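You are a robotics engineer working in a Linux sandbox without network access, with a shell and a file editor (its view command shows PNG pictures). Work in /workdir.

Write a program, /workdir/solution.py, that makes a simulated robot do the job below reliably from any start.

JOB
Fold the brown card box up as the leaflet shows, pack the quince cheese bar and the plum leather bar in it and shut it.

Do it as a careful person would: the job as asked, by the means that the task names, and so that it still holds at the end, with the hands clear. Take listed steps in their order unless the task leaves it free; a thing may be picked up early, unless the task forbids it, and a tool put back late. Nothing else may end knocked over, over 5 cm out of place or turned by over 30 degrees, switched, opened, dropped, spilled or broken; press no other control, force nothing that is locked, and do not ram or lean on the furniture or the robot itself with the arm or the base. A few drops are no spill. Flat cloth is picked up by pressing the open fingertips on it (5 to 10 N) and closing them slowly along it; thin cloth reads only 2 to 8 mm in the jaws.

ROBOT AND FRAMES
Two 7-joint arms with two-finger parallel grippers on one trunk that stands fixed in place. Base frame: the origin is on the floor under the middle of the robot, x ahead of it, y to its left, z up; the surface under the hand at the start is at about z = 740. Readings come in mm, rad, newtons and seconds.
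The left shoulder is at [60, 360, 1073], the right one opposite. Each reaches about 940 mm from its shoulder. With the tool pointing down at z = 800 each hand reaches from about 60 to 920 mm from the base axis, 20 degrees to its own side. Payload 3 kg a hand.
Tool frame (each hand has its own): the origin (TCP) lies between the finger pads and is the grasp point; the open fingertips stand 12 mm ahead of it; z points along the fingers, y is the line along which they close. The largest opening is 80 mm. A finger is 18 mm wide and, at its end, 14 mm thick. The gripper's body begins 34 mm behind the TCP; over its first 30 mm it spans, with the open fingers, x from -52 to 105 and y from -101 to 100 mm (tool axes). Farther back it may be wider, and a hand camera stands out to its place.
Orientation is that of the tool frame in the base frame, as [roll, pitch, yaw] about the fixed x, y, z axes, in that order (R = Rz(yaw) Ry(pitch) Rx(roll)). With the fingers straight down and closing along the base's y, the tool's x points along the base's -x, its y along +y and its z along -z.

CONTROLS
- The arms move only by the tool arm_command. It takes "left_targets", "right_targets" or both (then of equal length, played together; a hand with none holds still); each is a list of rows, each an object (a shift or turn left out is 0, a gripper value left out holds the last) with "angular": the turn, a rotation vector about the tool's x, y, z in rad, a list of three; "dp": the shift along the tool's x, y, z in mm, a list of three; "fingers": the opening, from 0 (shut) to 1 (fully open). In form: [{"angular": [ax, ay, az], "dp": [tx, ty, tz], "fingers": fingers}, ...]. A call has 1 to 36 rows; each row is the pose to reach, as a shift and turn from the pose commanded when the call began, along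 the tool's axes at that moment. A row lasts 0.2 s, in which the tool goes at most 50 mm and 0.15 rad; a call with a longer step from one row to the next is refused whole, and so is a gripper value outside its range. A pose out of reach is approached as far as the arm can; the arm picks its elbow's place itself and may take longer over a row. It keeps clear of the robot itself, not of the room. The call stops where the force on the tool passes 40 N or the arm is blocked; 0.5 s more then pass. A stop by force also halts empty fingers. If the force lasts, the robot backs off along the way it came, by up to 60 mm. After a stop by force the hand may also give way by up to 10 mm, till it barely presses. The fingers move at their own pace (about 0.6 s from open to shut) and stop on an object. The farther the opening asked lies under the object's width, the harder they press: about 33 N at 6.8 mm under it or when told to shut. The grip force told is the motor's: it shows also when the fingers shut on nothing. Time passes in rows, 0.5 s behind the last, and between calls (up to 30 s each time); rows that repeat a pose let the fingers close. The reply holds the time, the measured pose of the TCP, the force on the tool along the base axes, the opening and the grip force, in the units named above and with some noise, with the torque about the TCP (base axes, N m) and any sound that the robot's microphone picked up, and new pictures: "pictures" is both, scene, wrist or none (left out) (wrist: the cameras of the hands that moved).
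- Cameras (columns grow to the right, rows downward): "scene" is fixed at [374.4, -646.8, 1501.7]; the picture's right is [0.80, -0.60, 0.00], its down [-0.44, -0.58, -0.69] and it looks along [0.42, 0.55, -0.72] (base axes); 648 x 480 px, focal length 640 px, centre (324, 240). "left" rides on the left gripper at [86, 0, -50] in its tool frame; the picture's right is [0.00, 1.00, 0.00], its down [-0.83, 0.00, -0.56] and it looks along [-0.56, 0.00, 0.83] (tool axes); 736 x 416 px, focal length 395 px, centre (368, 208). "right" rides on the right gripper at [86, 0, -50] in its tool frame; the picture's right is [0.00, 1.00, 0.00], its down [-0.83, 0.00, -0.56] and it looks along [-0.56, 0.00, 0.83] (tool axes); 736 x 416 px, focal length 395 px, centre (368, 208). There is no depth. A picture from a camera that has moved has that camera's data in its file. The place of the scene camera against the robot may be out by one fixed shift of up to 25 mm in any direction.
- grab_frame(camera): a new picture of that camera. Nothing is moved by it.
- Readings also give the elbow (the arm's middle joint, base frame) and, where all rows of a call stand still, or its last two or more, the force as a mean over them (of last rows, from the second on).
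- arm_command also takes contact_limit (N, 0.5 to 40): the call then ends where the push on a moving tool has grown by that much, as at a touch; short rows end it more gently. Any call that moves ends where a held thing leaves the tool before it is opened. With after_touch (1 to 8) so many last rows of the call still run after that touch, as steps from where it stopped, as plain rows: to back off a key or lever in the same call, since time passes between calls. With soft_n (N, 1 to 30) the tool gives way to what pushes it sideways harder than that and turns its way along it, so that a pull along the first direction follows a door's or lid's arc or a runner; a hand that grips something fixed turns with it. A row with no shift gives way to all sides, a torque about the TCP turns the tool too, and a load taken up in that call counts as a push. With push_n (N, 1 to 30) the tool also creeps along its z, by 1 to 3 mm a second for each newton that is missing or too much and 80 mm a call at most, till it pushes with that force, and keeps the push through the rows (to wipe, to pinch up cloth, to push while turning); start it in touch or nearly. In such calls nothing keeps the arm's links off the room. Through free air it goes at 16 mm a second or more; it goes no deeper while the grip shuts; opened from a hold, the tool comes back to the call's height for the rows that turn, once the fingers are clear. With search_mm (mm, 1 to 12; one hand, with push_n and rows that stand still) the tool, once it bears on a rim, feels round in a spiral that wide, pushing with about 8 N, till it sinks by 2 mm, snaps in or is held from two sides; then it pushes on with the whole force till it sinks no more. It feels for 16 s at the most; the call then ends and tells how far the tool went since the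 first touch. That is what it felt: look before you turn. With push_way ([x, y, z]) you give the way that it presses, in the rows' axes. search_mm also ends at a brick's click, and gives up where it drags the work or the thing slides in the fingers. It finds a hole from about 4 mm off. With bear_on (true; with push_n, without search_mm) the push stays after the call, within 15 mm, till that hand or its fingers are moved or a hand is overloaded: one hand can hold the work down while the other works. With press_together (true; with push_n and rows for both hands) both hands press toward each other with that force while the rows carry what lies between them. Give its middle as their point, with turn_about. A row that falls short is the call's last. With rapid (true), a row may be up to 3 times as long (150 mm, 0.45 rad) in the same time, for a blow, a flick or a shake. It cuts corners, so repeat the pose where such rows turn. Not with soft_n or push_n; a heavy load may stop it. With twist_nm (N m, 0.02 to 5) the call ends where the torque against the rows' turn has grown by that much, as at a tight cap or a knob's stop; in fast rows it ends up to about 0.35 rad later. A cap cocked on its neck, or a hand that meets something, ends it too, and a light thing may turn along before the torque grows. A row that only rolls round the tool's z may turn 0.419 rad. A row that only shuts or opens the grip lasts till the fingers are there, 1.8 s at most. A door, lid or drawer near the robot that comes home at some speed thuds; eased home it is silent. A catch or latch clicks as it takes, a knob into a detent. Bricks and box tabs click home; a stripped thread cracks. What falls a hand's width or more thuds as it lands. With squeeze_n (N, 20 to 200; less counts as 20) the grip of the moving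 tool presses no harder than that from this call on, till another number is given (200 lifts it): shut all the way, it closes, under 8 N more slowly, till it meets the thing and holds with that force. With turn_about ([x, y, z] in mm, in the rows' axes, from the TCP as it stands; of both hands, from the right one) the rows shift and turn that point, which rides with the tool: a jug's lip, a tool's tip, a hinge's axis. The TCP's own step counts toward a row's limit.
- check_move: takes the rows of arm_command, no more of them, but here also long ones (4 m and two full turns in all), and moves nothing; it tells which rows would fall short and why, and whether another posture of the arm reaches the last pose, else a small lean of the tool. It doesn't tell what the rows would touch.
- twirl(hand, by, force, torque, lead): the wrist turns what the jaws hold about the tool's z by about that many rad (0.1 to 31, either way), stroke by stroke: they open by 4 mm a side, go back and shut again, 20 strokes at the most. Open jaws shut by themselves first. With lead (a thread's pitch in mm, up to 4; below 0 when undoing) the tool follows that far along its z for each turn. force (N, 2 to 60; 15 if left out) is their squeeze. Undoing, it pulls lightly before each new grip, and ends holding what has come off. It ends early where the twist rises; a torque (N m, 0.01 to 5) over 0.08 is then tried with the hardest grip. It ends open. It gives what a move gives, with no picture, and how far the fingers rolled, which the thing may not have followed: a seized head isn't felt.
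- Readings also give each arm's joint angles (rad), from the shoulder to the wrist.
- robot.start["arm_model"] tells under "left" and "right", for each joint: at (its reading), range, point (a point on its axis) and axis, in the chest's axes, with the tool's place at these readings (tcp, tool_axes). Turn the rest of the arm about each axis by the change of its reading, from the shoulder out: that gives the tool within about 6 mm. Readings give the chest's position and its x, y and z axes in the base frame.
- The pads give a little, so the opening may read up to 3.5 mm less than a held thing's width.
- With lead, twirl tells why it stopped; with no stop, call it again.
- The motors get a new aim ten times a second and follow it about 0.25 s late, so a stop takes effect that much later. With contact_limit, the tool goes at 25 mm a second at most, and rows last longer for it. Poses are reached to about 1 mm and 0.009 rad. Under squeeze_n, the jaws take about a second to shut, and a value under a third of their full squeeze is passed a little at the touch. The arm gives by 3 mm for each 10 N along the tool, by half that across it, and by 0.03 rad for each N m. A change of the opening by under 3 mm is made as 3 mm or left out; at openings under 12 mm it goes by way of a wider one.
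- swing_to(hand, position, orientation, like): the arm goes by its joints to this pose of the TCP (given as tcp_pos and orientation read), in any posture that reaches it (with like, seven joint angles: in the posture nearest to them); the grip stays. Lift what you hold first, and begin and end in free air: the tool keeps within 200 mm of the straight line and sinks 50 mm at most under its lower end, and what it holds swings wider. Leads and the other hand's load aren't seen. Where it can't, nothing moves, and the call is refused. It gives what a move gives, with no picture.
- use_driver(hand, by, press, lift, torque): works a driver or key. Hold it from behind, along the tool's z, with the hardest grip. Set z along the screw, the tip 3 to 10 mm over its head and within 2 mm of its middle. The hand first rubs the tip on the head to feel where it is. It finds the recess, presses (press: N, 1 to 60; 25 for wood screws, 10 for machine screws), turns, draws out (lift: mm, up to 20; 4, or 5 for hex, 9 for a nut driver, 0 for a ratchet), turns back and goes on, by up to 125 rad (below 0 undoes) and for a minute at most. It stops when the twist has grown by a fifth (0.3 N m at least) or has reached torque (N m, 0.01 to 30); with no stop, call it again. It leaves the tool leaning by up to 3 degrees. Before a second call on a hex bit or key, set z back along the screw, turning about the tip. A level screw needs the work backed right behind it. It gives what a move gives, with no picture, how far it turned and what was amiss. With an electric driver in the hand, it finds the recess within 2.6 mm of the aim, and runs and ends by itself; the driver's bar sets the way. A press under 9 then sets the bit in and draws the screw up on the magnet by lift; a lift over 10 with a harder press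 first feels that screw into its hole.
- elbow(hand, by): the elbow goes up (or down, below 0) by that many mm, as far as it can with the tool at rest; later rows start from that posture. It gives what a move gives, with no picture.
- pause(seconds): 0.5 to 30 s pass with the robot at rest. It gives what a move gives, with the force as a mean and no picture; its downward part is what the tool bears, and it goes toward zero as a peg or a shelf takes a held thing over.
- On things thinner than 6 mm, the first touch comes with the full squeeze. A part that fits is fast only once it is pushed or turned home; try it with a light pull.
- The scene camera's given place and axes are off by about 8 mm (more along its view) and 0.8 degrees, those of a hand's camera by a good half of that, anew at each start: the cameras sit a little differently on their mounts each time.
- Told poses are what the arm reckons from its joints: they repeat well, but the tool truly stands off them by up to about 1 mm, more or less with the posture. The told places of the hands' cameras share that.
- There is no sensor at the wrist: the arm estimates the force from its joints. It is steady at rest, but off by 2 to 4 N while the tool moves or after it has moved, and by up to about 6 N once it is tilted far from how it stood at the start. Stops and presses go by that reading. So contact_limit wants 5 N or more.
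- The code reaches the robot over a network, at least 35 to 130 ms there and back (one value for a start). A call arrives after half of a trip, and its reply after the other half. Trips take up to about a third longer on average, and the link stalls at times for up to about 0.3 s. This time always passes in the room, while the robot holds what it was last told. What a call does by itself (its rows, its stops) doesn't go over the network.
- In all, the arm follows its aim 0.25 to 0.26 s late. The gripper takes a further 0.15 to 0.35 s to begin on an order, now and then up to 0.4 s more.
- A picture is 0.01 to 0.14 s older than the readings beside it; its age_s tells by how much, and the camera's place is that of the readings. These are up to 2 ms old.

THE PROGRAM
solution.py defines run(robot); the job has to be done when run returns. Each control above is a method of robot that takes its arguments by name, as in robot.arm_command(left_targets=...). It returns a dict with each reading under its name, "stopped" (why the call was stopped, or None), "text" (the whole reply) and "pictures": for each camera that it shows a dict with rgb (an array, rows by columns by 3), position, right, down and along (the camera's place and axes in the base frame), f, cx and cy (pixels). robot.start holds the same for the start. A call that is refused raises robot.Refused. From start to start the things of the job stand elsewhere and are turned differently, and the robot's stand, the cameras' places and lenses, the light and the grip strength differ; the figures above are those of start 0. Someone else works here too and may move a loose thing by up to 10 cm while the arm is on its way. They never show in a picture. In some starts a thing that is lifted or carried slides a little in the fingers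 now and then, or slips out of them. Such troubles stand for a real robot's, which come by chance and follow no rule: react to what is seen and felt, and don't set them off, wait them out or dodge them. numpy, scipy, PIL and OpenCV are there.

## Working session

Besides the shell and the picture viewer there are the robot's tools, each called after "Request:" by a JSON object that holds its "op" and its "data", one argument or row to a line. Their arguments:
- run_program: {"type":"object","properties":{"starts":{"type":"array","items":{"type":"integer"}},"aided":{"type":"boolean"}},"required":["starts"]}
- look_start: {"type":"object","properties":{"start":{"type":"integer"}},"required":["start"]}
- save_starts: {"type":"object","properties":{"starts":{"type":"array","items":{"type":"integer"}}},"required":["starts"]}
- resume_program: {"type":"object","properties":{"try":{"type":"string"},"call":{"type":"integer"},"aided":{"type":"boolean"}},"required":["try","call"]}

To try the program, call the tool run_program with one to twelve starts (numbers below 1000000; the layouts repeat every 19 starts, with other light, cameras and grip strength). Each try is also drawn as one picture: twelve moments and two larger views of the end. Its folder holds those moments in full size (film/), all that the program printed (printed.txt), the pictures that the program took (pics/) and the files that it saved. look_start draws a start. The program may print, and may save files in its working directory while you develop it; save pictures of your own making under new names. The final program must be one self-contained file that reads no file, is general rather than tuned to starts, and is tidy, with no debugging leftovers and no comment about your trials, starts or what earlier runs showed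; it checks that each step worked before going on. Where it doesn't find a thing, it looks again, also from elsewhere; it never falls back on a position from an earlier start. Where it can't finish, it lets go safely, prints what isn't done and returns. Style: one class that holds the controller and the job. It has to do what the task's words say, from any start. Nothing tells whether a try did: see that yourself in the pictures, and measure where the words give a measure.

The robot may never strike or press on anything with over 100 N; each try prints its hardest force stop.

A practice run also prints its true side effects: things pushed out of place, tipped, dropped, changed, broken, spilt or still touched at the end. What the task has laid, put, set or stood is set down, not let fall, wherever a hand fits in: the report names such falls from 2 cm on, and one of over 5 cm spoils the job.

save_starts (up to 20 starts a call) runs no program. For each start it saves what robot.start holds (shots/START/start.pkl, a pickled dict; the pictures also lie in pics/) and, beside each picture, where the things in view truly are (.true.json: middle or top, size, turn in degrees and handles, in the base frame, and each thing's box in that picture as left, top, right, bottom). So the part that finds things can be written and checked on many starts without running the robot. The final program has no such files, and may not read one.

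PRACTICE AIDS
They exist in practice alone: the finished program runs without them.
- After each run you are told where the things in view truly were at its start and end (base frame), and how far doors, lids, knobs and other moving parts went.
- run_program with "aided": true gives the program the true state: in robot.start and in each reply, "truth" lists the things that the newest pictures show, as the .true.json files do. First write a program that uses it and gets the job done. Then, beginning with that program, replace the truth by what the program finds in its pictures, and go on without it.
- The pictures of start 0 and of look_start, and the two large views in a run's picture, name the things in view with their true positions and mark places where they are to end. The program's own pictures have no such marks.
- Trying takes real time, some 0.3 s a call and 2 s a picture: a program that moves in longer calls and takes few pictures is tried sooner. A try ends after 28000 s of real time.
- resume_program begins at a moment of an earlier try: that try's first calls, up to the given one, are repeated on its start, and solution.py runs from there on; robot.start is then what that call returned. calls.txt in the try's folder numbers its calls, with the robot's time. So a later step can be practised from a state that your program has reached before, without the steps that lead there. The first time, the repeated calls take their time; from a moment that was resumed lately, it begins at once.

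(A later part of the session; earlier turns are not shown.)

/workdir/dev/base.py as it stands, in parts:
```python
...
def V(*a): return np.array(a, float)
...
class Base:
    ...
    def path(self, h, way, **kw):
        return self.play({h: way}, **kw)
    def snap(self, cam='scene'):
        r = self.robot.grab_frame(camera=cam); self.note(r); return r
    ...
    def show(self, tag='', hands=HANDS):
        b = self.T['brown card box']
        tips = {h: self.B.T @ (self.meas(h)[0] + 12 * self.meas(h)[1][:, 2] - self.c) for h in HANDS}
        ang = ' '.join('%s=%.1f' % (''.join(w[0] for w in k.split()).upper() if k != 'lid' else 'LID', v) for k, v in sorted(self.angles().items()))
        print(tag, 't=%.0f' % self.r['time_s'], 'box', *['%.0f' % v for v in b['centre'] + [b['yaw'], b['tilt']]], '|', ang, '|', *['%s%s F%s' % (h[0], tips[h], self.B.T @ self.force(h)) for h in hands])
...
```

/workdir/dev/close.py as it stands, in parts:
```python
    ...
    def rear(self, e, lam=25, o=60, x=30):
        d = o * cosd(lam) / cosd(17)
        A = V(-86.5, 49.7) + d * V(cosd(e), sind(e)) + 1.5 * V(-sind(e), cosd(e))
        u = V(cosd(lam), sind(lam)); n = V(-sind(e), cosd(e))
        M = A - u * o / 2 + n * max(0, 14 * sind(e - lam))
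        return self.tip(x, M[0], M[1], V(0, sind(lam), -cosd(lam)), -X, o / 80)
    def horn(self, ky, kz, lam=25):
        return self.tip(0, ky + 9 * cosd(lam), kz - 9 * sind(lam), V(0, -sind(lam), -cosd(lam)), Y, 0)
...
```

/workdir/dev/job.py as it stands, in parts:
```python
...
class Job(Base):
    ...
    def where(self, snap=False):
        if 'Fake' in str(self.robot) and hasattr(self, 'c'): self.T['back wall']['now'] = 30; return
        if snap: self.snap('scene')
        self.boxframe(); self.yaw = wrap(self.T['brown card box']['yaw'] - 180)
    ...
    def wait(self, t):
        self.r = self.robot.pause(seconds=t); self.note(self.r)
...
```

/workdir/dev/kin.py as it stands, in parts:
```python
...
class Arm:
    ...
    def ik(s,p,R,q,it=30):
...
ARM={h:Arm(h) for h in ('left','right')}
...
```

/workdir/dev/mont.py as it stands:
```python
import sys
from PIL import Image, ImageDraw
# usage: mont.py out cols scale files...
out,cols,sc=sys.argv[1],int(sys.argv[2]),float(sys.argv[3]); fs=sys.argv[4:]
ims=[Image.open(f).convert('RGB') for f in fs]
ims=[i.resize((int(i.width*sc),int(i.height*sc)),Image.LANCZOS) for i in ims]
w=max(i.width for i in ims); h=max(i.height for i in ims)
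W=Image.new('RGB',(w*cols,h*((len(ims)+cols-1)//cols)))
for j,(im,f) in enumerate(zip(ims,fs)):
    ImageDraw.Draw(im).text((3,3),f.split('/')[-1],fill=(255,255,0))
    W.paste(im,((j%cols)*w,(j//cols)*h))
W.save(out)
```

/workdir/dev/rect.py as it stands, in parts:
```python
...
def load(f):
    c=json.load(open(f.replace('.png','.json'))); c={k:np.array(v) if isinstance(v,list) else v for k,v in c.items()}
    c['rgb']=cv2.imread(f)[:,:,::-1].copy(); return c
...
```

Request:
{"op": "resume_program", "data": {
  "try": "034_start14",
  "call": 233,
  "aided": true
}}

```text
start 14: the program ran to its end; ended at 491 s after 50 calls; force stops 0; side effects: none; picture: runs/035_start14/film.png
truly, at the start (base frame, mm): brown card box middle [729.0, -227.0, 741.0], turned -179.0 degrees; quince cheese bar middle [818.0, 205.0, 750.0], turned -9.0 degrees; brown card box inside top [729.0, -229.0, 743.0], turned -179.0 degrees; plum leather bar middle [890.0, 91.0, 750.0], turned -19.0 degrees; brown card box right side middle [613.0, -229.0, 741.0], turned to 0.0 degrees (shut 90.0, open 0.0); brown card box right back ear middle [615.0, -339.0, 741.0], turned to 0.0 degrees (shut 90.0, open 0.0); brown card box right front ear middle [612.0, -116.0, 741.0], turned to -0.0 degrees (shut 90.0, open 0.0); brown card box back wall middle [730.0, -338.0, 741.0], turned to -0.0 degrees (shut 90.0, open 0.0); brown card box right lid wing middle [626.0, -448.0, 741.0], turned to 0.0 degrees (shut 90.0, open 0.0); brown card box front wall middle [727.0, -116.0, 741.0], turned to -0.0 degrees (shut 90.0, open 0.0); brown card box wall top middle [727.0, -89.0, 741.0], turned to -0.0 degrees (shut 90.0, open 0.0); brown card box inner wall middle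 [726.0, -62.0, 741.0], turned to 0.0 degrees (shut 90.0, open 0.0); brown card box lid middle [732.0, -443.0, 741.0], turned to 0.0 degrees (shut 90.0, open 0.0); brown card box left side middle [844.0, -225.0, 741.0], turned to 0.0 degrees (shut 90.0, open 0.0); brown card box left back ear middle [846.0, -336.0, 741.0], turned to 0.0 degrees (shut 90.0, open 0.0); brown card box left front ear middle [843.0, -113.0, 741.0], turned to -0.0 degrees (shut 90.0, open 0.0)
truly, at the end (base frame, mm): brown card box middle [620.0, 182.0, 741.0], turned -179.0 degrees; quince cheese bar middle [588.0, 174.0, 753.0], turned -89.0 degrees; brown card box inside top [620.0, 180.0, 743.0], turned -179.0 degrees; plum leather bar middle [966.0, 106.0, 750.0], turned 18.0 degrees; brown card box lid flap middle [621.0, 102.0, 950.0], turned to 47.4 degrees (shut 90.0, open 0.0); brown card box lid middle [622.0, 74.0, 858.0], turned to 49.4 degrees (shut 90.0, open 0.0); brown card box left lid wing middle [708.0, 95.0, 859.0], turned to 90.2 degrees (shut 90.0, open 0.0); brown card box wall top middle [618.0, 265.0, 790.0], turned to 90.0 degrees (shut 90.0, open 0.0); brown card box right lid wing middle [536.0, 92.0, 859.0], turned to 93.9 degrees (shut 90.0, open 0.0); brown card box front wall middle [618.0, 268.0, 766.0], turned to 89.4 degrees (shut 90.0, open 0.0); brown card box inner wall middle [618.0, 261.0, 766.0], turned to 89.1 degrees (shut 90.0, open 0.0); brown card box back wall middle [622.0, 79.0, 760.0], turned to 48.5 degrees (shut 90.0, open 0.0); brown card box left back ear middle [686.0, 98.0, 766.0], turned to 86.3 degrees (shut 90.0, open 0.0); brown card box right back ear middle [556.0, 95.0, 766.0], turned to 86.2 degrees (shut 90.0, open 0.0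); brown card box left side middle [711.0, 183.0, 766.0], turned to 89.3 degrees (shut 90.0, open 0.0); brown card box right side middle [528.0, 180.0, 766.0], turned to 89.2 degrees (shut 90.0, open 0.0)
truly, parts that move: brown card box right side turns from 90 (shut) to 0 (open) degrees: 0 at the start, 0 to 89.2 on the way, 89.2 at the end; brown card box right back ear turns from 90 (shut) to 0 (open) degrees: 0 at the start, 0 to 90 on the way, 86.2 at the end; brown card box right front ear turns from 90 (shut) to 0 (open) degrees: -0 at the start, -0 to -0 on the way, -0 at the end; brown card box back wall turns from 90 (shut) to 0 (open) degrees: -0 at the start, -0 to 90.5 on the way, 48.5 at the end; brown card box right lid wing turns from 90 (shut) to 0 (open) degrees: 0 at the start, 0 to 94.1 on the way, 93.9 at the end; brown card box front wall turns from 90 (shut) to 0 (open) degrees: -0 at the start, -0 to 89.4 on the way, 89.4 at the end; brown card box wall top turns from 90 (shut) to 0 (open) degrees: -0 at the start, -0 to 90 on the way, 90 at the end; brown card box inner wall turns from 90 (shut) to 0 (open) degrees: 0 at the start, 0 to 89.1 on the way, 89.1 at the end
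ready t=455 box 622 180 741 -179 0 | BW=90.5 LID=70.9 LF=51.5 | l[-0.3 95.  93.5] F[-1.2 -1.4 -3.6] r[ 30.  -63.3  54.9] F[ 1.7 -1.8  1.5]
f 70 t=457 box 622 180 741 -179 0 | BW=89.5 LID=72.3 LF=58.3 | l[-0.5 86.8 87. ] F[-2.3 -1.  -1.2] r[ 30.  -63.5  54.9] F[ 2.2 -1.7  0.5]
f 100 t=459 box 622 180 741 -179 0 | BW=85.5 LID=76.3 LF=78.1 | l[ 0.  79.3 83.3] F[-2.   3.9 -2.4] r[ 30.4 -64.7  55.4] F[ 0.1 -5.7  2.6]
e 16 t=460 box 622 180 741 -179 0 | BW=87.6 LID=78.7 LF=79.4 | l[ 0.4 81.6 73.8] F[-2.2 -0.4  2.4] r[ 31.3 -62.3  52.8] F[ 2.2 -9.3  2.4]
e 12 t=462 box 622 180 741 -179 0 | BW=86.2 LID=81.3 LF=72.9 | l[ 1.1 84.8 66.6] F[-4.6  1.6 11. ] r[ 31.7 -62.8  50.8] F[ -1.6 -12.1   4.8]
e 9 t=463 box 622 180 741 -179 0 | BW=86.2 LID=81.3 LF=72.6 | l[ 1.6 86.8 62.4] F[-3.9  5.7 20.8] r[ 31.9 -62.7  50.4] F[ -2.7 -13.4   9.4]
away t=464 box 620 183 741 -178 0 | BW=90.5 LID=81.9 LF=51.5 | l[ -0.7 104.8  72.2] F[-4.  -0.7 -2.4] r[ 30.  -57.6  45.2] F[ 1.8 -2.5  3.5]
e 3 t=465 box 621 184 741 -178 0 | BW=90.5 LID=84.8 LF=48.0 | l[ -0.3 105.   72.3] F[-3.4 -1.9 -2.7] r[ 30.7 -56.7  42.4] F[ 1.8 -1.9  3.4]
e 0 t=466 box 621 184 741 -178 0 | BW=90.5 LID=85.8 LF=40.1 | l[ -0.4 104.9  72.3] F[-3.3 -1.9 -2.6] r[ 30.5 -56.8  41.5] F[-0.  -2.6  9.1]
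e -3 t=467 box 621 184 741 -178 0 | BW=90.5 LID=86.3 LF=35.1 | l[ -0.5 105.   72.4] F[-3.3 -1.9 -2.7] r[ 30.7 -56.5  40.6] F[-1.  -4.8 12.4]
e -6 t=468 box 621 184 741 -178 0 | BW=90.5 LID=86.7 LF=30.4 | l[ -0.5 105.   72.5] F[-3.4 -1.8 -2.7] r[ 30.8 -56.6  40.2] F[-1.3 -2.8 15.3]
free t=474 box 620 182 741 -179 0 | BW=85.9 LID=78.5 LF=47.4 | l[ -0.3 105.1  72.2] F[-2.3 -1.6 -1.3] r[  27.8 -156.5  192.4] F[-0.1 -2.   0.4]
press 56 t=477 box 620 182 741 -179 0 | BW=48.5 LID=49.4 LF=47.4 | l[-0.3 62.8 52.7] F[-1.1 -0.9 -3.3] r[  27.8 -156.4  192.4] F[ 4.6 -2.  -0.1]
press 50 t=478 box 620 182 741 -179 0 | BW=48.5 LID=49.4 LF=47.4 | l[-0.4 63.2 46.1] F[-3.1 -2.1 -3.1] r[  27.9 -156.4  192.4] F[ 4.6 -2.  -0.1]
end t=491 box 620 182 741 -179 0 | BW=48.5 LID=49.4 LF=47.4 | l[ -0.2  87.7 196.7] F[-1.1 -1.2 -3.5] r[  27.6 -156.2  192.4] F[ 1.3 -1.3 -1.2]
```

```bash
cd /workdir; cat > dev/e3.py <<'EOF'

def run(robot):
    j = Job(robot); j.only = ['lid', 'back wall', 'lid flap']
    j.snap('left'); j.snap('right'); j.where(True)
    j.c = V(623, 177, 740)
    j.path('left', [j.horn(112, 72, 10)], astep=0.145); j.show('ready')
    j.path('left', [j.horn(*k, 10) for k in ((98, 70), (85, 62), (73, 57))], step=5); j.snap('left'); j.snap('right'); j.show('horn')
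    for e in (13, 10, 7):
        j.path('right', [j.rear(e)], step=2); j.snap('left'); j.snap('right'); j.show('e %d' % e)
    j.path('left', [j.horn(100, 62, 10)]); j.snap('left'); j.snap('right'); j.show('away')
    for e in (3, 0, -3, -6):
        j.path('right', [j.rear(e)], step=2); j.snap('left'); j.snap('right'); j.show('e %d' % e)
    j.path('left', [j.horn(140, 80)])
    j.path('right', [(j.cmd['right'][0] + V(0, -100, 160),)]); j.wait(3); j.snap('left'); j.snap('right'); j.show('free')
    j.path('left', [j.horn(120, 110), j.horn(55, 90), j.horn(55, 62)])
    for z in (56, 50):
        j.path('left', [j.horn(55, z)], step=2); j.snap('left'); j.snap('right'); j.show('press %d' % z)
    j.path('left', [j.horn(80, 200)]); j.wait(10); j.snap('left'); j.snap('right'); j.snap('scene'); j.show('end')
EOF
cat dev/base.py dev/job.py dev/lid.py dev/close.py dev/e3.py > solution.py
```

```text
(no output)
```

Request:
{"op": "resume_program", "data": {
  "try": "034_start14",
  "call": 233,
  "aided": true
}}

```text
start 14: the program ran to its end; ended at 491 s after 48 calls; force stops 0; side effects: none; picture: runs/036_start14/film.png
truly, at the start (base frame, mm): brown card box middle [729.0, -227.0, 741.0], turned -179.0 degrees; quince cheese bar middle [818.0, 205.0, 750.0], turned -9.0 degrees; brown card box inside top [729.0, -229.0, 743.0], turned -179.0 degrees; plum leather bar middle [890.0, 91.0, 750.0], turned -19.0 degrees; brown card box right side middle [613.0, -229.0, 741.0], turned to 0.0 degrees (shut 90.0, open 0.0); brown card box right back ear middle [615.0, -339.0, 741.0], turned to 0.0 degrees (shut 90.0, open 0.0); brown card box right front ear middle [612.0, -116.0, 741.0], turned to -0.0 degrees (shut 90.0, open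 0.0); brown card box back wall middle [730.0, -338.0, 741.0], turned to -0.0 degrees (shut 90.0, open 0.0); brown card box right lid wing middle [626.0, -448.0, 741.0], turned to 0.0 degrees (shut 90.0, open 0.0); brown card box front wall middle [727.0, -116.0, 741.0], turned to -0.0 degrees (shut 90.0, open 0.0); brown card box wall top middle [727.0, -89.0, 741.0], turned to -0.0 degrees (shut 90.0, open 0.0); brown card box inner wall middle [726.0, -62.0, 741.0], turned to 0.0 degrees (shut 90.0, open 0.0); brown card box lid middle [732.0, -443.0, 741.0], turned to 0.0 degrees (shut 90.0, open 0.0); brown card box left side middle [844.0, -225.0, 741.0], turned to 0.0 degrees (shut 90.0, open 0.0); brown card box left back ear middle [846.0, -336.0, 741.0], turned to 0.0 degrees (shut 90.0, open 0.0); brown card box left front ear middle [843.0, -113.0, 741.0], turned to -0.0 degrees (shut 90.0, open 0.0)
truly, at the end (base frame, mm): plum leather bar middle [966.0, 106.0, 750.0], turned 18.0 degrees; brown card box wall top middle [620.0, 264.0, 790.0], turned to 90.0 degrees (shut 90.0, open 0.0); brown card box front wall middle [620.0, 268.0, 766.0], turned to 89.4 degrees (shut 90.0, open 0.0); brown card box inner wall middle [620.0, 261.0, 766.0], turned to 89.2 degrees (shut 90.0, open 0.0); brown card box lid flap middle [621.0, 256.0, 763.0], turned to 84.9 degrees (shut 90.0, open 0.0); brown card box lid middle [622.0, 174.0, 786.0], turned to 94.8 degrees (shut 90.0, open 0.0); brown card box back wall middle [624.0, 93.0, 766.0], turned to 87.5 degrees (shut 90.0, open 0.0); brown card box right lid wing middle [536.0, 174.0, 767.0], turned to 93.6 degrees (shut 90.0, open 0.0); brown card box left lid wing middle [709.0, 178.0, 767.0], turned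 to 90.2 degrees (shut 90.0, open 0.0); brown card box left side middle [714.0, 183.0, 766.0], turned to 89.6 degrees (shut 90.0, open 0.0); brown card box right side middle [530.0, 179.0, 766.0], turned to 89.6 degrees (shut 90.0, open 0.0)
truly, parts that move: brown card box right side turns from 90 (shut) to 0 (open) degrees: 0 at the start, 0 to 89.6 on the way, 89.6 at the end; brown card box right back ear turns from 90 (shut) to 0 (open) degrees: 0 at the start, 0 to 90 on the way, 89.4 at the end; brown card box right front ear turns from 90 (shut) to 0 (open) degrees: -0 at the start, -0 to -0 on the way, -0 at the end; brown card box back wall turns from 90 (shut) to 0 (open) degrees: -0 at the start, -0 to 90.5 on the way, 87.5 at the end; brown card box right lid wing turns from 90 (shut) to 0 (open) degrees: 0 at the start, 0 to 94.1 on the way, 93.6 at the end; brown card box front wall turns from 90 (shut) to 0 (open) degrees: -0 at the start, -0 to 89.4 on the way, 89.4 at the end; brown card box wall top turns from 90 (shut) to 0 (open) degrees: -0 at the start, -0 to 90 on the way, 90 at the end; brown card box inner wall turns from 90 (shut) to 0 (open) degrees: 0 at the start, 0 to 89.2 on the way, 89.2 at the end
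ready t=455 box 622 180 741 -179 0 | BW=90.4 LID=71.0 LF=51.5 | l[  0.3 121.2  70. ] F[-0.9 -1.9 -3. ] r[ 29.  -60.5  55. ] F[ 1.8 -1.5  0.7]
horn t=458 box 622 180 741 -179 0 | BW=90.2 LID=68.5 LF=103.5 | l[-0.5 81.9 55.7] F[-0.6 -1.7 -2.8] r[ 29.2 -61.1  57.1] F[ 1.9 -4.3  4.2]
e 13 t=459 box 623 181 741 -179 0 | BW=90.5 LID=68.8 LF=104.6 | l[-0.5 82.6 54.8] F[ 1.  -1.4 -5.1] r[ 30.7 -59.2  56.7] F[-3.1 -6.5 10.6]
e 10 t=460 box 623 181 741 -179 0 | BW=87.7 LID=81.0 LF=108.5 | l[-0.3 82.2 55.9] F[-0.4  0.9 -2.9] r[ 30.8 -58.8  48.4] F[ 1.5 -5.   1.7]
e 7 t=461 box 623 181 741 -179 0 | BW=87.6 LID=82.5 LF=108.6 | l[-0.3 82.9 55.7] F[-0.7  1.4 -3.5] r[ 30.8 -58.7  47.1] F[-0.3 -6.4  4.2]
away t=462 box 623 182 741 -179 0 | BW=86.7 LID=85.1 LF=91.0 | l[ -0.9 108.4  60.6] F[-1.6 -2.  -2.2] r[ 30.6 -58.3  45.7] F[ 1.5 -3.1  3.2]
e 3 t=463 box 623 182 741 -179 0 | BW=87.1 LID=89.6 LF=89.2 | l[ -1.  108.4  60.6] F[-1.7 -2.2 -2.3] r[ 30.3 -57.   41.3] F[ 1.4 -0.9  2.5]
e 0 t=465 box 623 182 741 -179 0 | BW=87.3 LID=92.3 LF=87.2 | l[ -1.  108.4  60.5] F[-1.6 -2.  -2.3] r[ 30.  -56.7  38.4] F[ 1.2 -0.3  3.9]
e -3 t=466 box 623 182 741 -179 0 | BW=87.5 LID=93.8 LF=86.0 | l[ -1.  108.4  60.6] F[-1.6 -2.2 -2.3] r[ 30.3 -56.6  36.9] F[ 1.5 -1.3  3.7]
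e -6 t=467 box 623 182 741 -179 0 | BW=87.5 LID=94.8 LF=86.0 | l[ -1.1 108.4  60.6] F[-1.6 -2.2 -2.2] r[ 30.  -56.4  35.6] F[-0.6 -0.5  6.8]
free t=474 box 622 181 741 -179 0 | BW=87.5 LID=94.8 LF=86.0 | l[  0.2 147.1  75.9] F[-3.2 -0.1 -2.3] r[  27.2 -156.2  192.2] F[1.4 0.3 1.8]
press 56 t=478 box 622 181 741 -179 0 | BW=87.5 LID=94.8 LF=86.0 | l[-0.2 63.3 52.1] F[-1.2 -2.1 -1.1] r[  27.1 -156.1  192.2] F[2.8 0.2 0.1]
press 50 t=479 box 622 181 741 -179 0 | BW=87.5 LID=94.8 LF=86.0 | l[-0.4 63.4 48.5] F[-3.4 -1.8  3.7] r[  27.1 -156.1  192.3] F[2.8 0.2 0.1]
end t=491 box 622 181 741 -179 0 | BW=87.5 LID=94.8 LF=84.9 | l[ -0.8  88.1 196.1] F[-2.6 -1.4 -4.6] r[  27.2 -156.1  192.2] F[ 0.7 -1.6 -0.1]
```

```bash
cd /workdir/runs/036_start14/pics; ls *.png | tr '\n' ' '; python3 /workdir/dev/mont.py /workdir/pics/a.png 3 0.6 $(ls *.png | tail -3)
```

```text
287_left.png 288_left.png 289_right.png 290_scene.png 293_left.png 294_right.png 296_left.png 297_right.png 299_left.png 300_right.png 302_left.png 303_right.png 305_left.png 306_right.png 308_left.png 309_right.png 311_left.png 312_right.png 314_left.png 315_right.png 317_left.png 318_right.png 322_left.png 323_right.png 326_left.png 327_right.png 330_left.png 331_right.png 334_left.png 335_right.png 336_scene.png 
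```

View /workdir/pics/a.png

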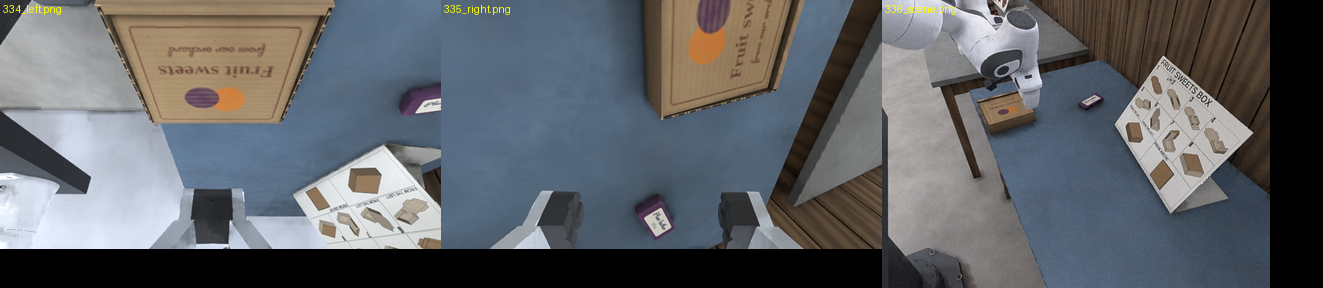

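```bash
cd /workdir; cat dev/rect.py; python3 - <<'EOF'
import sys; sys.path.insert(0,'dev')
import json, pickle, numpy as np, math
from kin import *
np.set_printoptions(precision=2,suppress=True,linewidth=200)
def proj(c,P):
    d=np.asarray(P,float)-c['position']; z=d@np.array(c['along'])
    return c['cx']+c['f']*(d@np.array(c['right']))/z, c['cy']+c['f']*(d@np.array(c['down']))/z
for s in range(19):
    S=pickle.load(open(f'shots/{s}/start.pkl','rb'))
    o='%2d'%s
    for cam in ('left','right'):
        c=S['pictures'][cam]; im=np.asarray(c['rgb']).astype(float)
        T={t['name']:t for t in json.load(open(f'shots/{s}/pics/000_{cam}.true.json'))['things']}
        k=(im[...,0]-im[...,2])/(im.sum(2)+10)
        tab=np.median(im[k<-0.08],0); o+=' %s f=%.0f tab%s %.2f'%(cam[0],c['f'],tab.astype(int),(tab[0]-tab[2])/tab.sum())
        if 'brown card box' in T:
            u,v=proj(c,T['brown card box']['centre'])
            if 5<u<730 and 5<v<410:
                p=np.median(im[int(v)-4:int(v)+5,int(u)-4:int(u)+5].reshape(-1,3),0); o+=' card%s %.2f z%s'%(p.astype(int),(p[0]-p[2])/p.sum(),T['brown card box']['foot_top_z'][0])
    print(o, S['chest position'], S['chest axes'][0])
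A=ARM['left']
for tilt in (0,5,10,20,30,40,50,60):
    q=A.at.copy(); best=0
    for d in range(600,1100,5):
        a=np.array([math.cos(-.3),math.sin(-.3),0]); t=math.radians(tilt)
        z=-np.array([0,0,1.])*math.cos(t)+a*math.sin(t); x=-(a*math.cos(t)+np.array([0,0,1.])*math.sin(t))
        R=np.column_stack([x,np.cross(z,x),z]); p=np.array([60,360,760.])+a*d-12*z
        q,e,ea=A.ik(p,R,q,60)
        if e<0.5 and q[3]>0.55: best=d; qq=q.copy()
    print(tilt,best,qq)
EOF
```

```text
import json,pickle,numpy as np,cv2
def load(f):
    c=json.load(open(f.replace('.png','.json'))); c={k:np.array(v) if isinstance(v,list) else v for k,v in c.items()}
    c['rgb']=cv2.imread(f)[:,:,::-1].copy(); return c
def proj(c,P):
    d=P-c['position']; z=d@c['along']
    return np.stack([c['cx']+c['f']*(d@c['right'])/z, c['cy']+c['f']*(d@c['down'])/z],-1)
def rect(c,x0,x1,y0,y1,z,s):
    xs=np.arange(x1,x0,-s); ys=np.arange(y1,y0,-s)
    X,Y=np.meshgrid(xs,ys,indexing='ij'); uv=proj(c,np.stack([X,Y,X*0+z],-1)).astype(np.float32)-0.5
    return cv2.remap(c['rgb'],uv[...,0],uv[...,1],cv2.INTER_CUBIC)
if __name__=='__main__':
    T=[]
    for i in range(19):
        im=rect(load(f'shots/{i}/pics/000_scene.png'),400,1300,-800,600,740,3)
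        for x in range(400,1300,100): cv2.line(im,(0,int((1300-x)/3)),(8,int((1300-x)/3)),(255,255,0))
        for y in range(-800,600,100): cv2.line(im,(int((600-y)/3),0),(int((600-y)/3),8 if y else 300),(255,255,0))
        cv2.line(im,(0,int((1300-550)/3)),(500,int((1300-550)/3)),(255,0,0))
        cv2.putText(im,str(i),(12,30),0,0.8,(0,255,0),2)
        T.append(im)
    T.append(T[0]*0)
    cv2.imwrite('pics/a.png',np.vstack([np.hstack(T[k:k+4]) for k in range(0,20,4)])[:,:,::-1])
    c=load('runs/003_start8/pics/002_right.png')
    im=rect(c,699-160,699+160,-194-360,-194+210,743,1/3)
    for x in range(-150,160,10): cv2.line(im,(0,(160-x)*3),(12 if x%50 else 30,(160-x)*3),(255,255,0))
    for y in range(-350,210,10): cv2.line(im,((210-y)*3,0),((210-y)*3,12 if y%50 else 30),(255,255,0))
    cv2.imwrite('pics/b.png',im[:,:,::-1])
 0 l f=395 tab[ 83  96 108] -0.09 r f=395 tab[66 78 89] -0.10 card[148 124  93] 0.15 z740.0 [-0.0, -0.1, 1073.0] [1.0, 0.0004, 0.0]
 1 l f=395 tab[ 70  86 107] -0.14 r f=395 tab[ 83 101 126] -0.14 card[166 141 116] 0.12 z740.0 [-0.0, -0.1, 1072.9] [1.0, 0.0004, 0.0]
 2 l f=395 tab[ 78  95 119] -0.14 card[142 121  99] 0.12 z740.0 r f=395 tab[68 80 98] -0.12 card[138 113  91] 0.14 z740.0 [-0.4, -0.2, 1073.0] [1.0, 0.0004, 0.0]
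 3 l f=395 tab[ 65  82 104] -0.16 r f=395 tab[52 68 87] -0.17 card[110  99  82] 0.10 z740.0 [0.0, -0.2, 1073.1] [1.0, 0.0004, 0.0]
 4 l f=395 tab[101 120 142] -0.11 r f=395 tab[ 87 106 126] -0.12 card[174 149 117] 0.13 z740.0 [-0.0, 0.0, 1072.9] [1.0, 0.0004, 0.0]
 5 l f=395 tab[ 78  99 120] -0.14 r f=395 tab[ 76  90 105] -0.11 card[155 129  99] 0.15 z740.0 [-0.1, -0.2, 1073.2] [1.0, 0.0004, 0.0]
 6 l f=395 tab[ 99 117 136] -0.11 card[163 139 107] 0.14 z740.0 r f=395 tab[ 92 106 120] -0.09 card[171 139 102] 0.17 z740.0 [0.2, -0.2, 1072.9] [1.0, 0.0004, 0.0]
 7 l f=395 tab[ 91 112 134] -0.13 card[171 148 119] 0.12 z740.0 r f=395 tab[ 64  83 106] -0.17 card[133 122 101] 0.09 z740.0 [-0.1, 0.1, 1072.8] [1.0, 0.0004, 0.0]
 8 l f=395 tab[ 87 110 136] -0.15 r f=395 tab[ 74  92 108] -0.12 card[145 128 101] 0.12 z740.0 [-0.2, 0.1, 1073.1] [1.0, 0.0004, 0.0]
 9 l f=395 tab[ 68  85 105] -0.14 card[123 106  86] 0.12 z740.0 r f=395 tab[ 65  84 102] -0.15 card[124 110  88] 0.11 z740.0 [0.1, 0.0, 1072.8] [1.0, 0.0004, 0.0]
10 l f=395 tab[ 99 114 129] -0.09 card[172 140 103] 0.17 z740.0 r f=395 tab[ 94 112 126] -0.10 card[172 145 108] 0.15 z740.0 [0.2, 0.0, 1073.0] [1.0, 0.0004, 0.0]
11 l f=395 tab[ 73 101 131] -0.19 r f=395 tab[ 81 100 120] -0.13 card[162 142 113] 0.12 z740.0 [0.1, 0.1, 1072.9] [1.0, 0.0004, 0.0]
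12 l f=395 tab[115 134 151] -0.09 card[197 165 125] 0.15 z740.0 r f=395 tab[ 86 101 113] -0.09 card[174 146 109] 0.15 z740.0 [0.1, -0.1, 1073.0] [1.0, 0.0, 0.0]
13 l f=395 tab[ 82  98 113] -0.11 r f=395 tab[ 83 100 118] -0.12 card[170 147 114] 0.13 z740.0 [0.3, 0.0, 1073.0] [1.0, 0.0004, 0.0]
14 l f=395 tab[102 126 153] -0.13 r f=395 tab[ 86 106 127] -0.13 card[157 136 108] 0.12 z740.0 [-0.0, -0.1, 1073.0] [1.0, 0.0004, 0.0]
15 l f=395 tab[ 88 101 113] -0.08 r f=395 tab[ 90 106 119] -0.09 card[164 137  99] 0.16 z740.0 [-0.2, 0.1, 1073.0] [1.0, 0.0004, 0.0]
16 l f=395 tab[ 72  91 105] -0.12 card[132 115  87] 0.13 z740.0 r f=395 tab[ 73  91 104] -0.12 card[144 124  93] 0.14 z740.0 [0.1, -0.1, 1073.2] [1.0, 0.0, 0.0]
17 l f=395 tab[ 69  89 110] -0.15 r f=395 tab[ 67  84 105] -0.15 card[137 120  98] 0.11 z740.0 [-0.0, -0.1, 1073.1] [1.0, 0.0004, 0.0]
18 l f=395 tab[ 84  96 111] -0.09 r f=395 tab[ 74  88 103] -0.11 card[151 127  99] 0.14 z740.0 [0.1, 0.1, 1072.9] [1.0, 0.0004, 0.0]
0 800 [ 0.27  1.39  0.1   0.58 -0.11  1.18  0.03]
5 815 [ 0.26  1.35  0.1   0.67 -0.11  1.04  0.03]
10 830 [ 0.26  1.34  0.1   0.71 -0.11  0.92  0.03]
20 860 [ 0.26  1.4   0.1   0.67 -0.12  0.73  0.04]
30 880 [ 0.25  1.42  0.1   0.71 -0.16  0.49  0.06]
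40 895 [ 0.29  1.49  0.02  0.67 -0.04  0.29  0.02]
50 900 [ 0.22  1.58  0.14  0.6  -0.37  0.09  0.21]
60 0 [ 0.22  1.58  0.14  0.6  -0.37  0.09  0.21]
```

```bash
cd /workdir; python3 dev/mont.py pics/a.png 4 0.5 $(for s in 1 4 6 9 10 13 15 16; do echo shots/$s/pics/000_left.png shots/$s/pics/000_right.png; done)
```

```text
(no output)
```

View /workdir/pics/a.png

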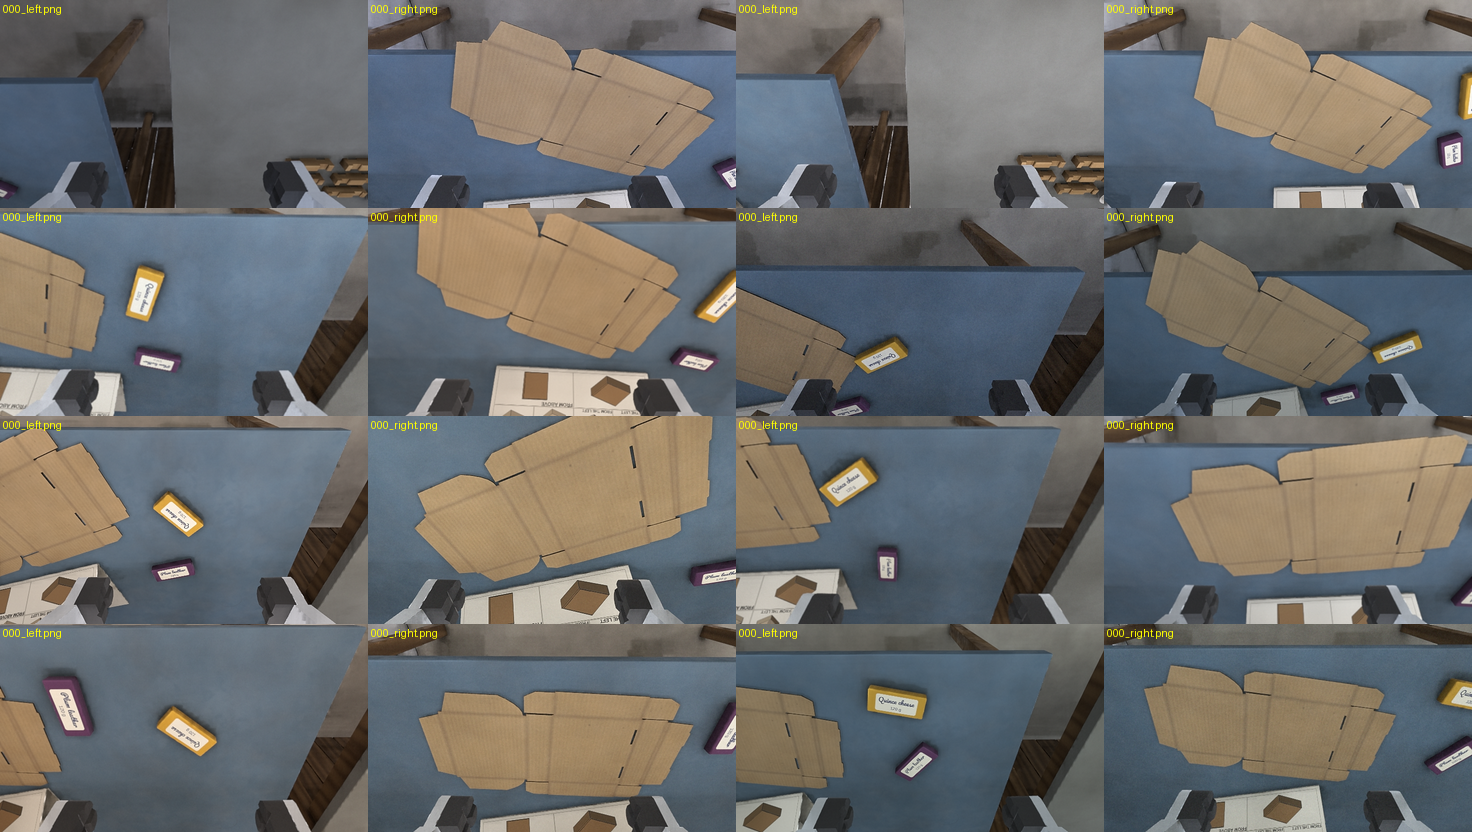

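```bash
cd /workdir; ls; ls dev; nproc; free -g; wc -l dev/*.py; cat dev/base.py
```

```text
dev
pics
runs
shots
solution.py
start0
base.py
close.py
dry.py
e1.py
e2.py
e3.py
e4.py
geo.py
job.py
kin.py
lid.py
mont.py
rect.py
t1.py
2
               total        used        free      shared  buff/cache   available
Mem:               3           0           3           0           0           3
Swap:              0           0           0
  100 dev/base.py
   40 dev/close.py
    5 dev/dry.py
   34 dev/e1.py
   12 dev/e2.py
   18 dev/e3.py
   16 dev/e4.py
   16 dev/geo.py
  193 dev/job.py
  106 dev/kin.py
   64 dev/lid.py
   12 dev/mont.py
   27 dev/rect.py
   11 dev/t1.py
  654 total
import math, json, pickle
import numpy as np
import cv2
from scipy.spatial.transform import Rotation as Rot
np.set_printoptions(precision=1, suppress=True, linewidth=200)

DOWN = np.array([[-1., 0, 0], [0, 1, 0], [0, 0, -1]])
X, Y, Z = np.eye(3)
rad = math.radians
def unit(v):
    v = np.asarray(v, float); return v / np.linalg.norm(v)
def rotm(axis, deg):
    return Rot.from_rotvec(unit(axis) * rad(deg)).as_matrix()
def frame(z, x):
    z = unit(z); x = np.asarray(x, float); x = unit(x - z * (x @ z)); return np.column_stack([x, np.cross(z, x), z])
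def V(*a): return np.array(a, float)
def sind(a): return math.sin(rad(a))
def cosd(a): return math.cos(rad(a))
HANDS = ('left', 'right')

class Base:
    only = None
    def __init__(self, robot):
        self.robot = robot
        self.r = robot.start
        self.cmd = {h: self.meas(h) for h in HANDS}
        self.T = {}
        self.note(self.r)
    def note(self, r):
        for t in r.get('truth') or []:
            self.T[t['name'].replace('brown card box ', '')] = t
    def meas(self, h):
        return np.array(self.r[h + '_tcp_pos'], float), Rot.from_euler('xyz', self.r[h + '_orientation']).as_matrix()
    def force(self, h): return np.array(self.r[h + '_ft_force'])
    def row(self, h, p, R, f=None):
        p0, R0 = self.cmd[h]
        d = {'dp': (R0.T @ (p - p0)).tolist(), 'angular': Rot.from_matrix(R0.T @ R).as_rotvec().tolist()}
        if f is not None: d['fingers'] = float(f)
        return d
    def play(self, ways, step=45, astep=0.13, **kw):
        """ways: {hand: [(p,R,f), ...]} equal length"""
        n = len(next(iter(ways.values())))
        rows = {h: [] for h in ways}
        last = {h: self.cmd[h] for h in ways}
        for i in range(n):
            k = 1; seg = {}
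            for h in ways:
                w = ways[h][i]
                p = last[h][0] if w[0] is None else np.asarray(w[0], float)
                R = last[h][1] if len(w) < 2 or w[1] is None else w[1]
                f = w[2] if len(w) > 2 else None
                rv = Rot.from_matrix(last[h][1].T @ R).as_rotvec()
                k = max(k, math.ceil(np.linalg.norm(p - last[h][0]) / step), math.ceil(np.linalg.norm(rv) / astep))
                seg[h] = (p, R, f, rv)
            for h, (p, R, f, rv) in seg.items():
                p0, R0 = last[h]
                rows[h] += [(p0 + (p - p0) * (j / k), R0 @ Rot.from_rotvec(rv * j / k).as_matrix(), f) for j in range(1, k + 1)]
                last[h] = (p, R)
        n = len(next(iter(rows.values())))
        pics = kw.pop('pictures', None)
        k = -36
        while k + 36 < n:
            k += 36
            args = {h + '_targets': [self.row(h, *w) for w in rows[h][k:k + 36]] for h in rows}
            if pics and k + 36 >= n: args['pictures'] = pics
            self.r = self.robot.arm_command(**args, **kw); self.note(self.r)
            short = [l for l in self.r['text'].split('\n') if 'reach' in l or 'sound' in l or 'heard' in l or 'click' in l]
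            if short: print('   !!', short)
            if 'left the tool' in (self.r['stopped'] or ''):
                print('   (left the tool)')
                for h in rows: self.cmd[h] = self.meas(h)
                k += int(self.r['stopped'].split('row ')[1].split()[0]) - 1 - 36
                continue
            if self.r['stopped'] or any('reach' in l for l in short):
                if self.r['stopped']: print('   stopped:', self.r['stopped'][:90])
                for h in rows: self.cmd[h] = self.meas(h)
                return False
            for h in rows: self.cmd[h] = rows[h][k:k + 36][-1][:2]
        return True
    def go(self, h, p=None, R=None, f=None, **kw):
        return self.play({h: [(p, R, f)]}, **kw)
    def path(self, h, way, **kw):
        return self.play({h: way}, **kw)
    def snap(self, cam='scene'):
        r = self.robot.grab_frame(camera=cam); self.note(r); return r
    def angles(self):
        return {k: t['now'] for k, t in self.T.items() if 'now' in t and abs(t['now']) > 1.5 and (not self.only or k in self.only)}
    def show(self, tag='', hands=HANDS):
        b = self.T['brown card box']
        tips = {h: self.B.T @ (self.meas(h)[0] + 12 * self.meas(h)[1][:, 2] - self.c) for h in HANDS}
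        ang = ' '.join('%s=%.1f' % (''.join(w[0] for w in k.split()).upper() if k != 'lid' else 'LID', v) for k, v in sorted(self.angles().items()))
        print(tag, 't=%.0f' % self.r['time_s'], 'box', *['%.0f' % v for v in b['centre'] + [b['yaw'], b['tilt']]], '|', ang, '|', *['%s%s F%s' % (h[0], tips[h], self.B.T @ self.force(h)) for h in hands])
    def boxframe(self):
        b = self.T['brown card box']
        self.c = V(b['centre'][0], b['centre'][1], 740); self.B = rotm(Z, b['yaw'] - 180)
    def P(self, x, y, z): return self.c + self.B @ V(x, y, z)
    def tip(self, x, y, z, zdir, xdir, f=None):
        """pose with the middle of the fingertips at this point of the box frame"""
        R = self.B @ frame(zdir, xdir)
        return (self.P(x, y, z) - 12 * R[:, 2], R, f)
```

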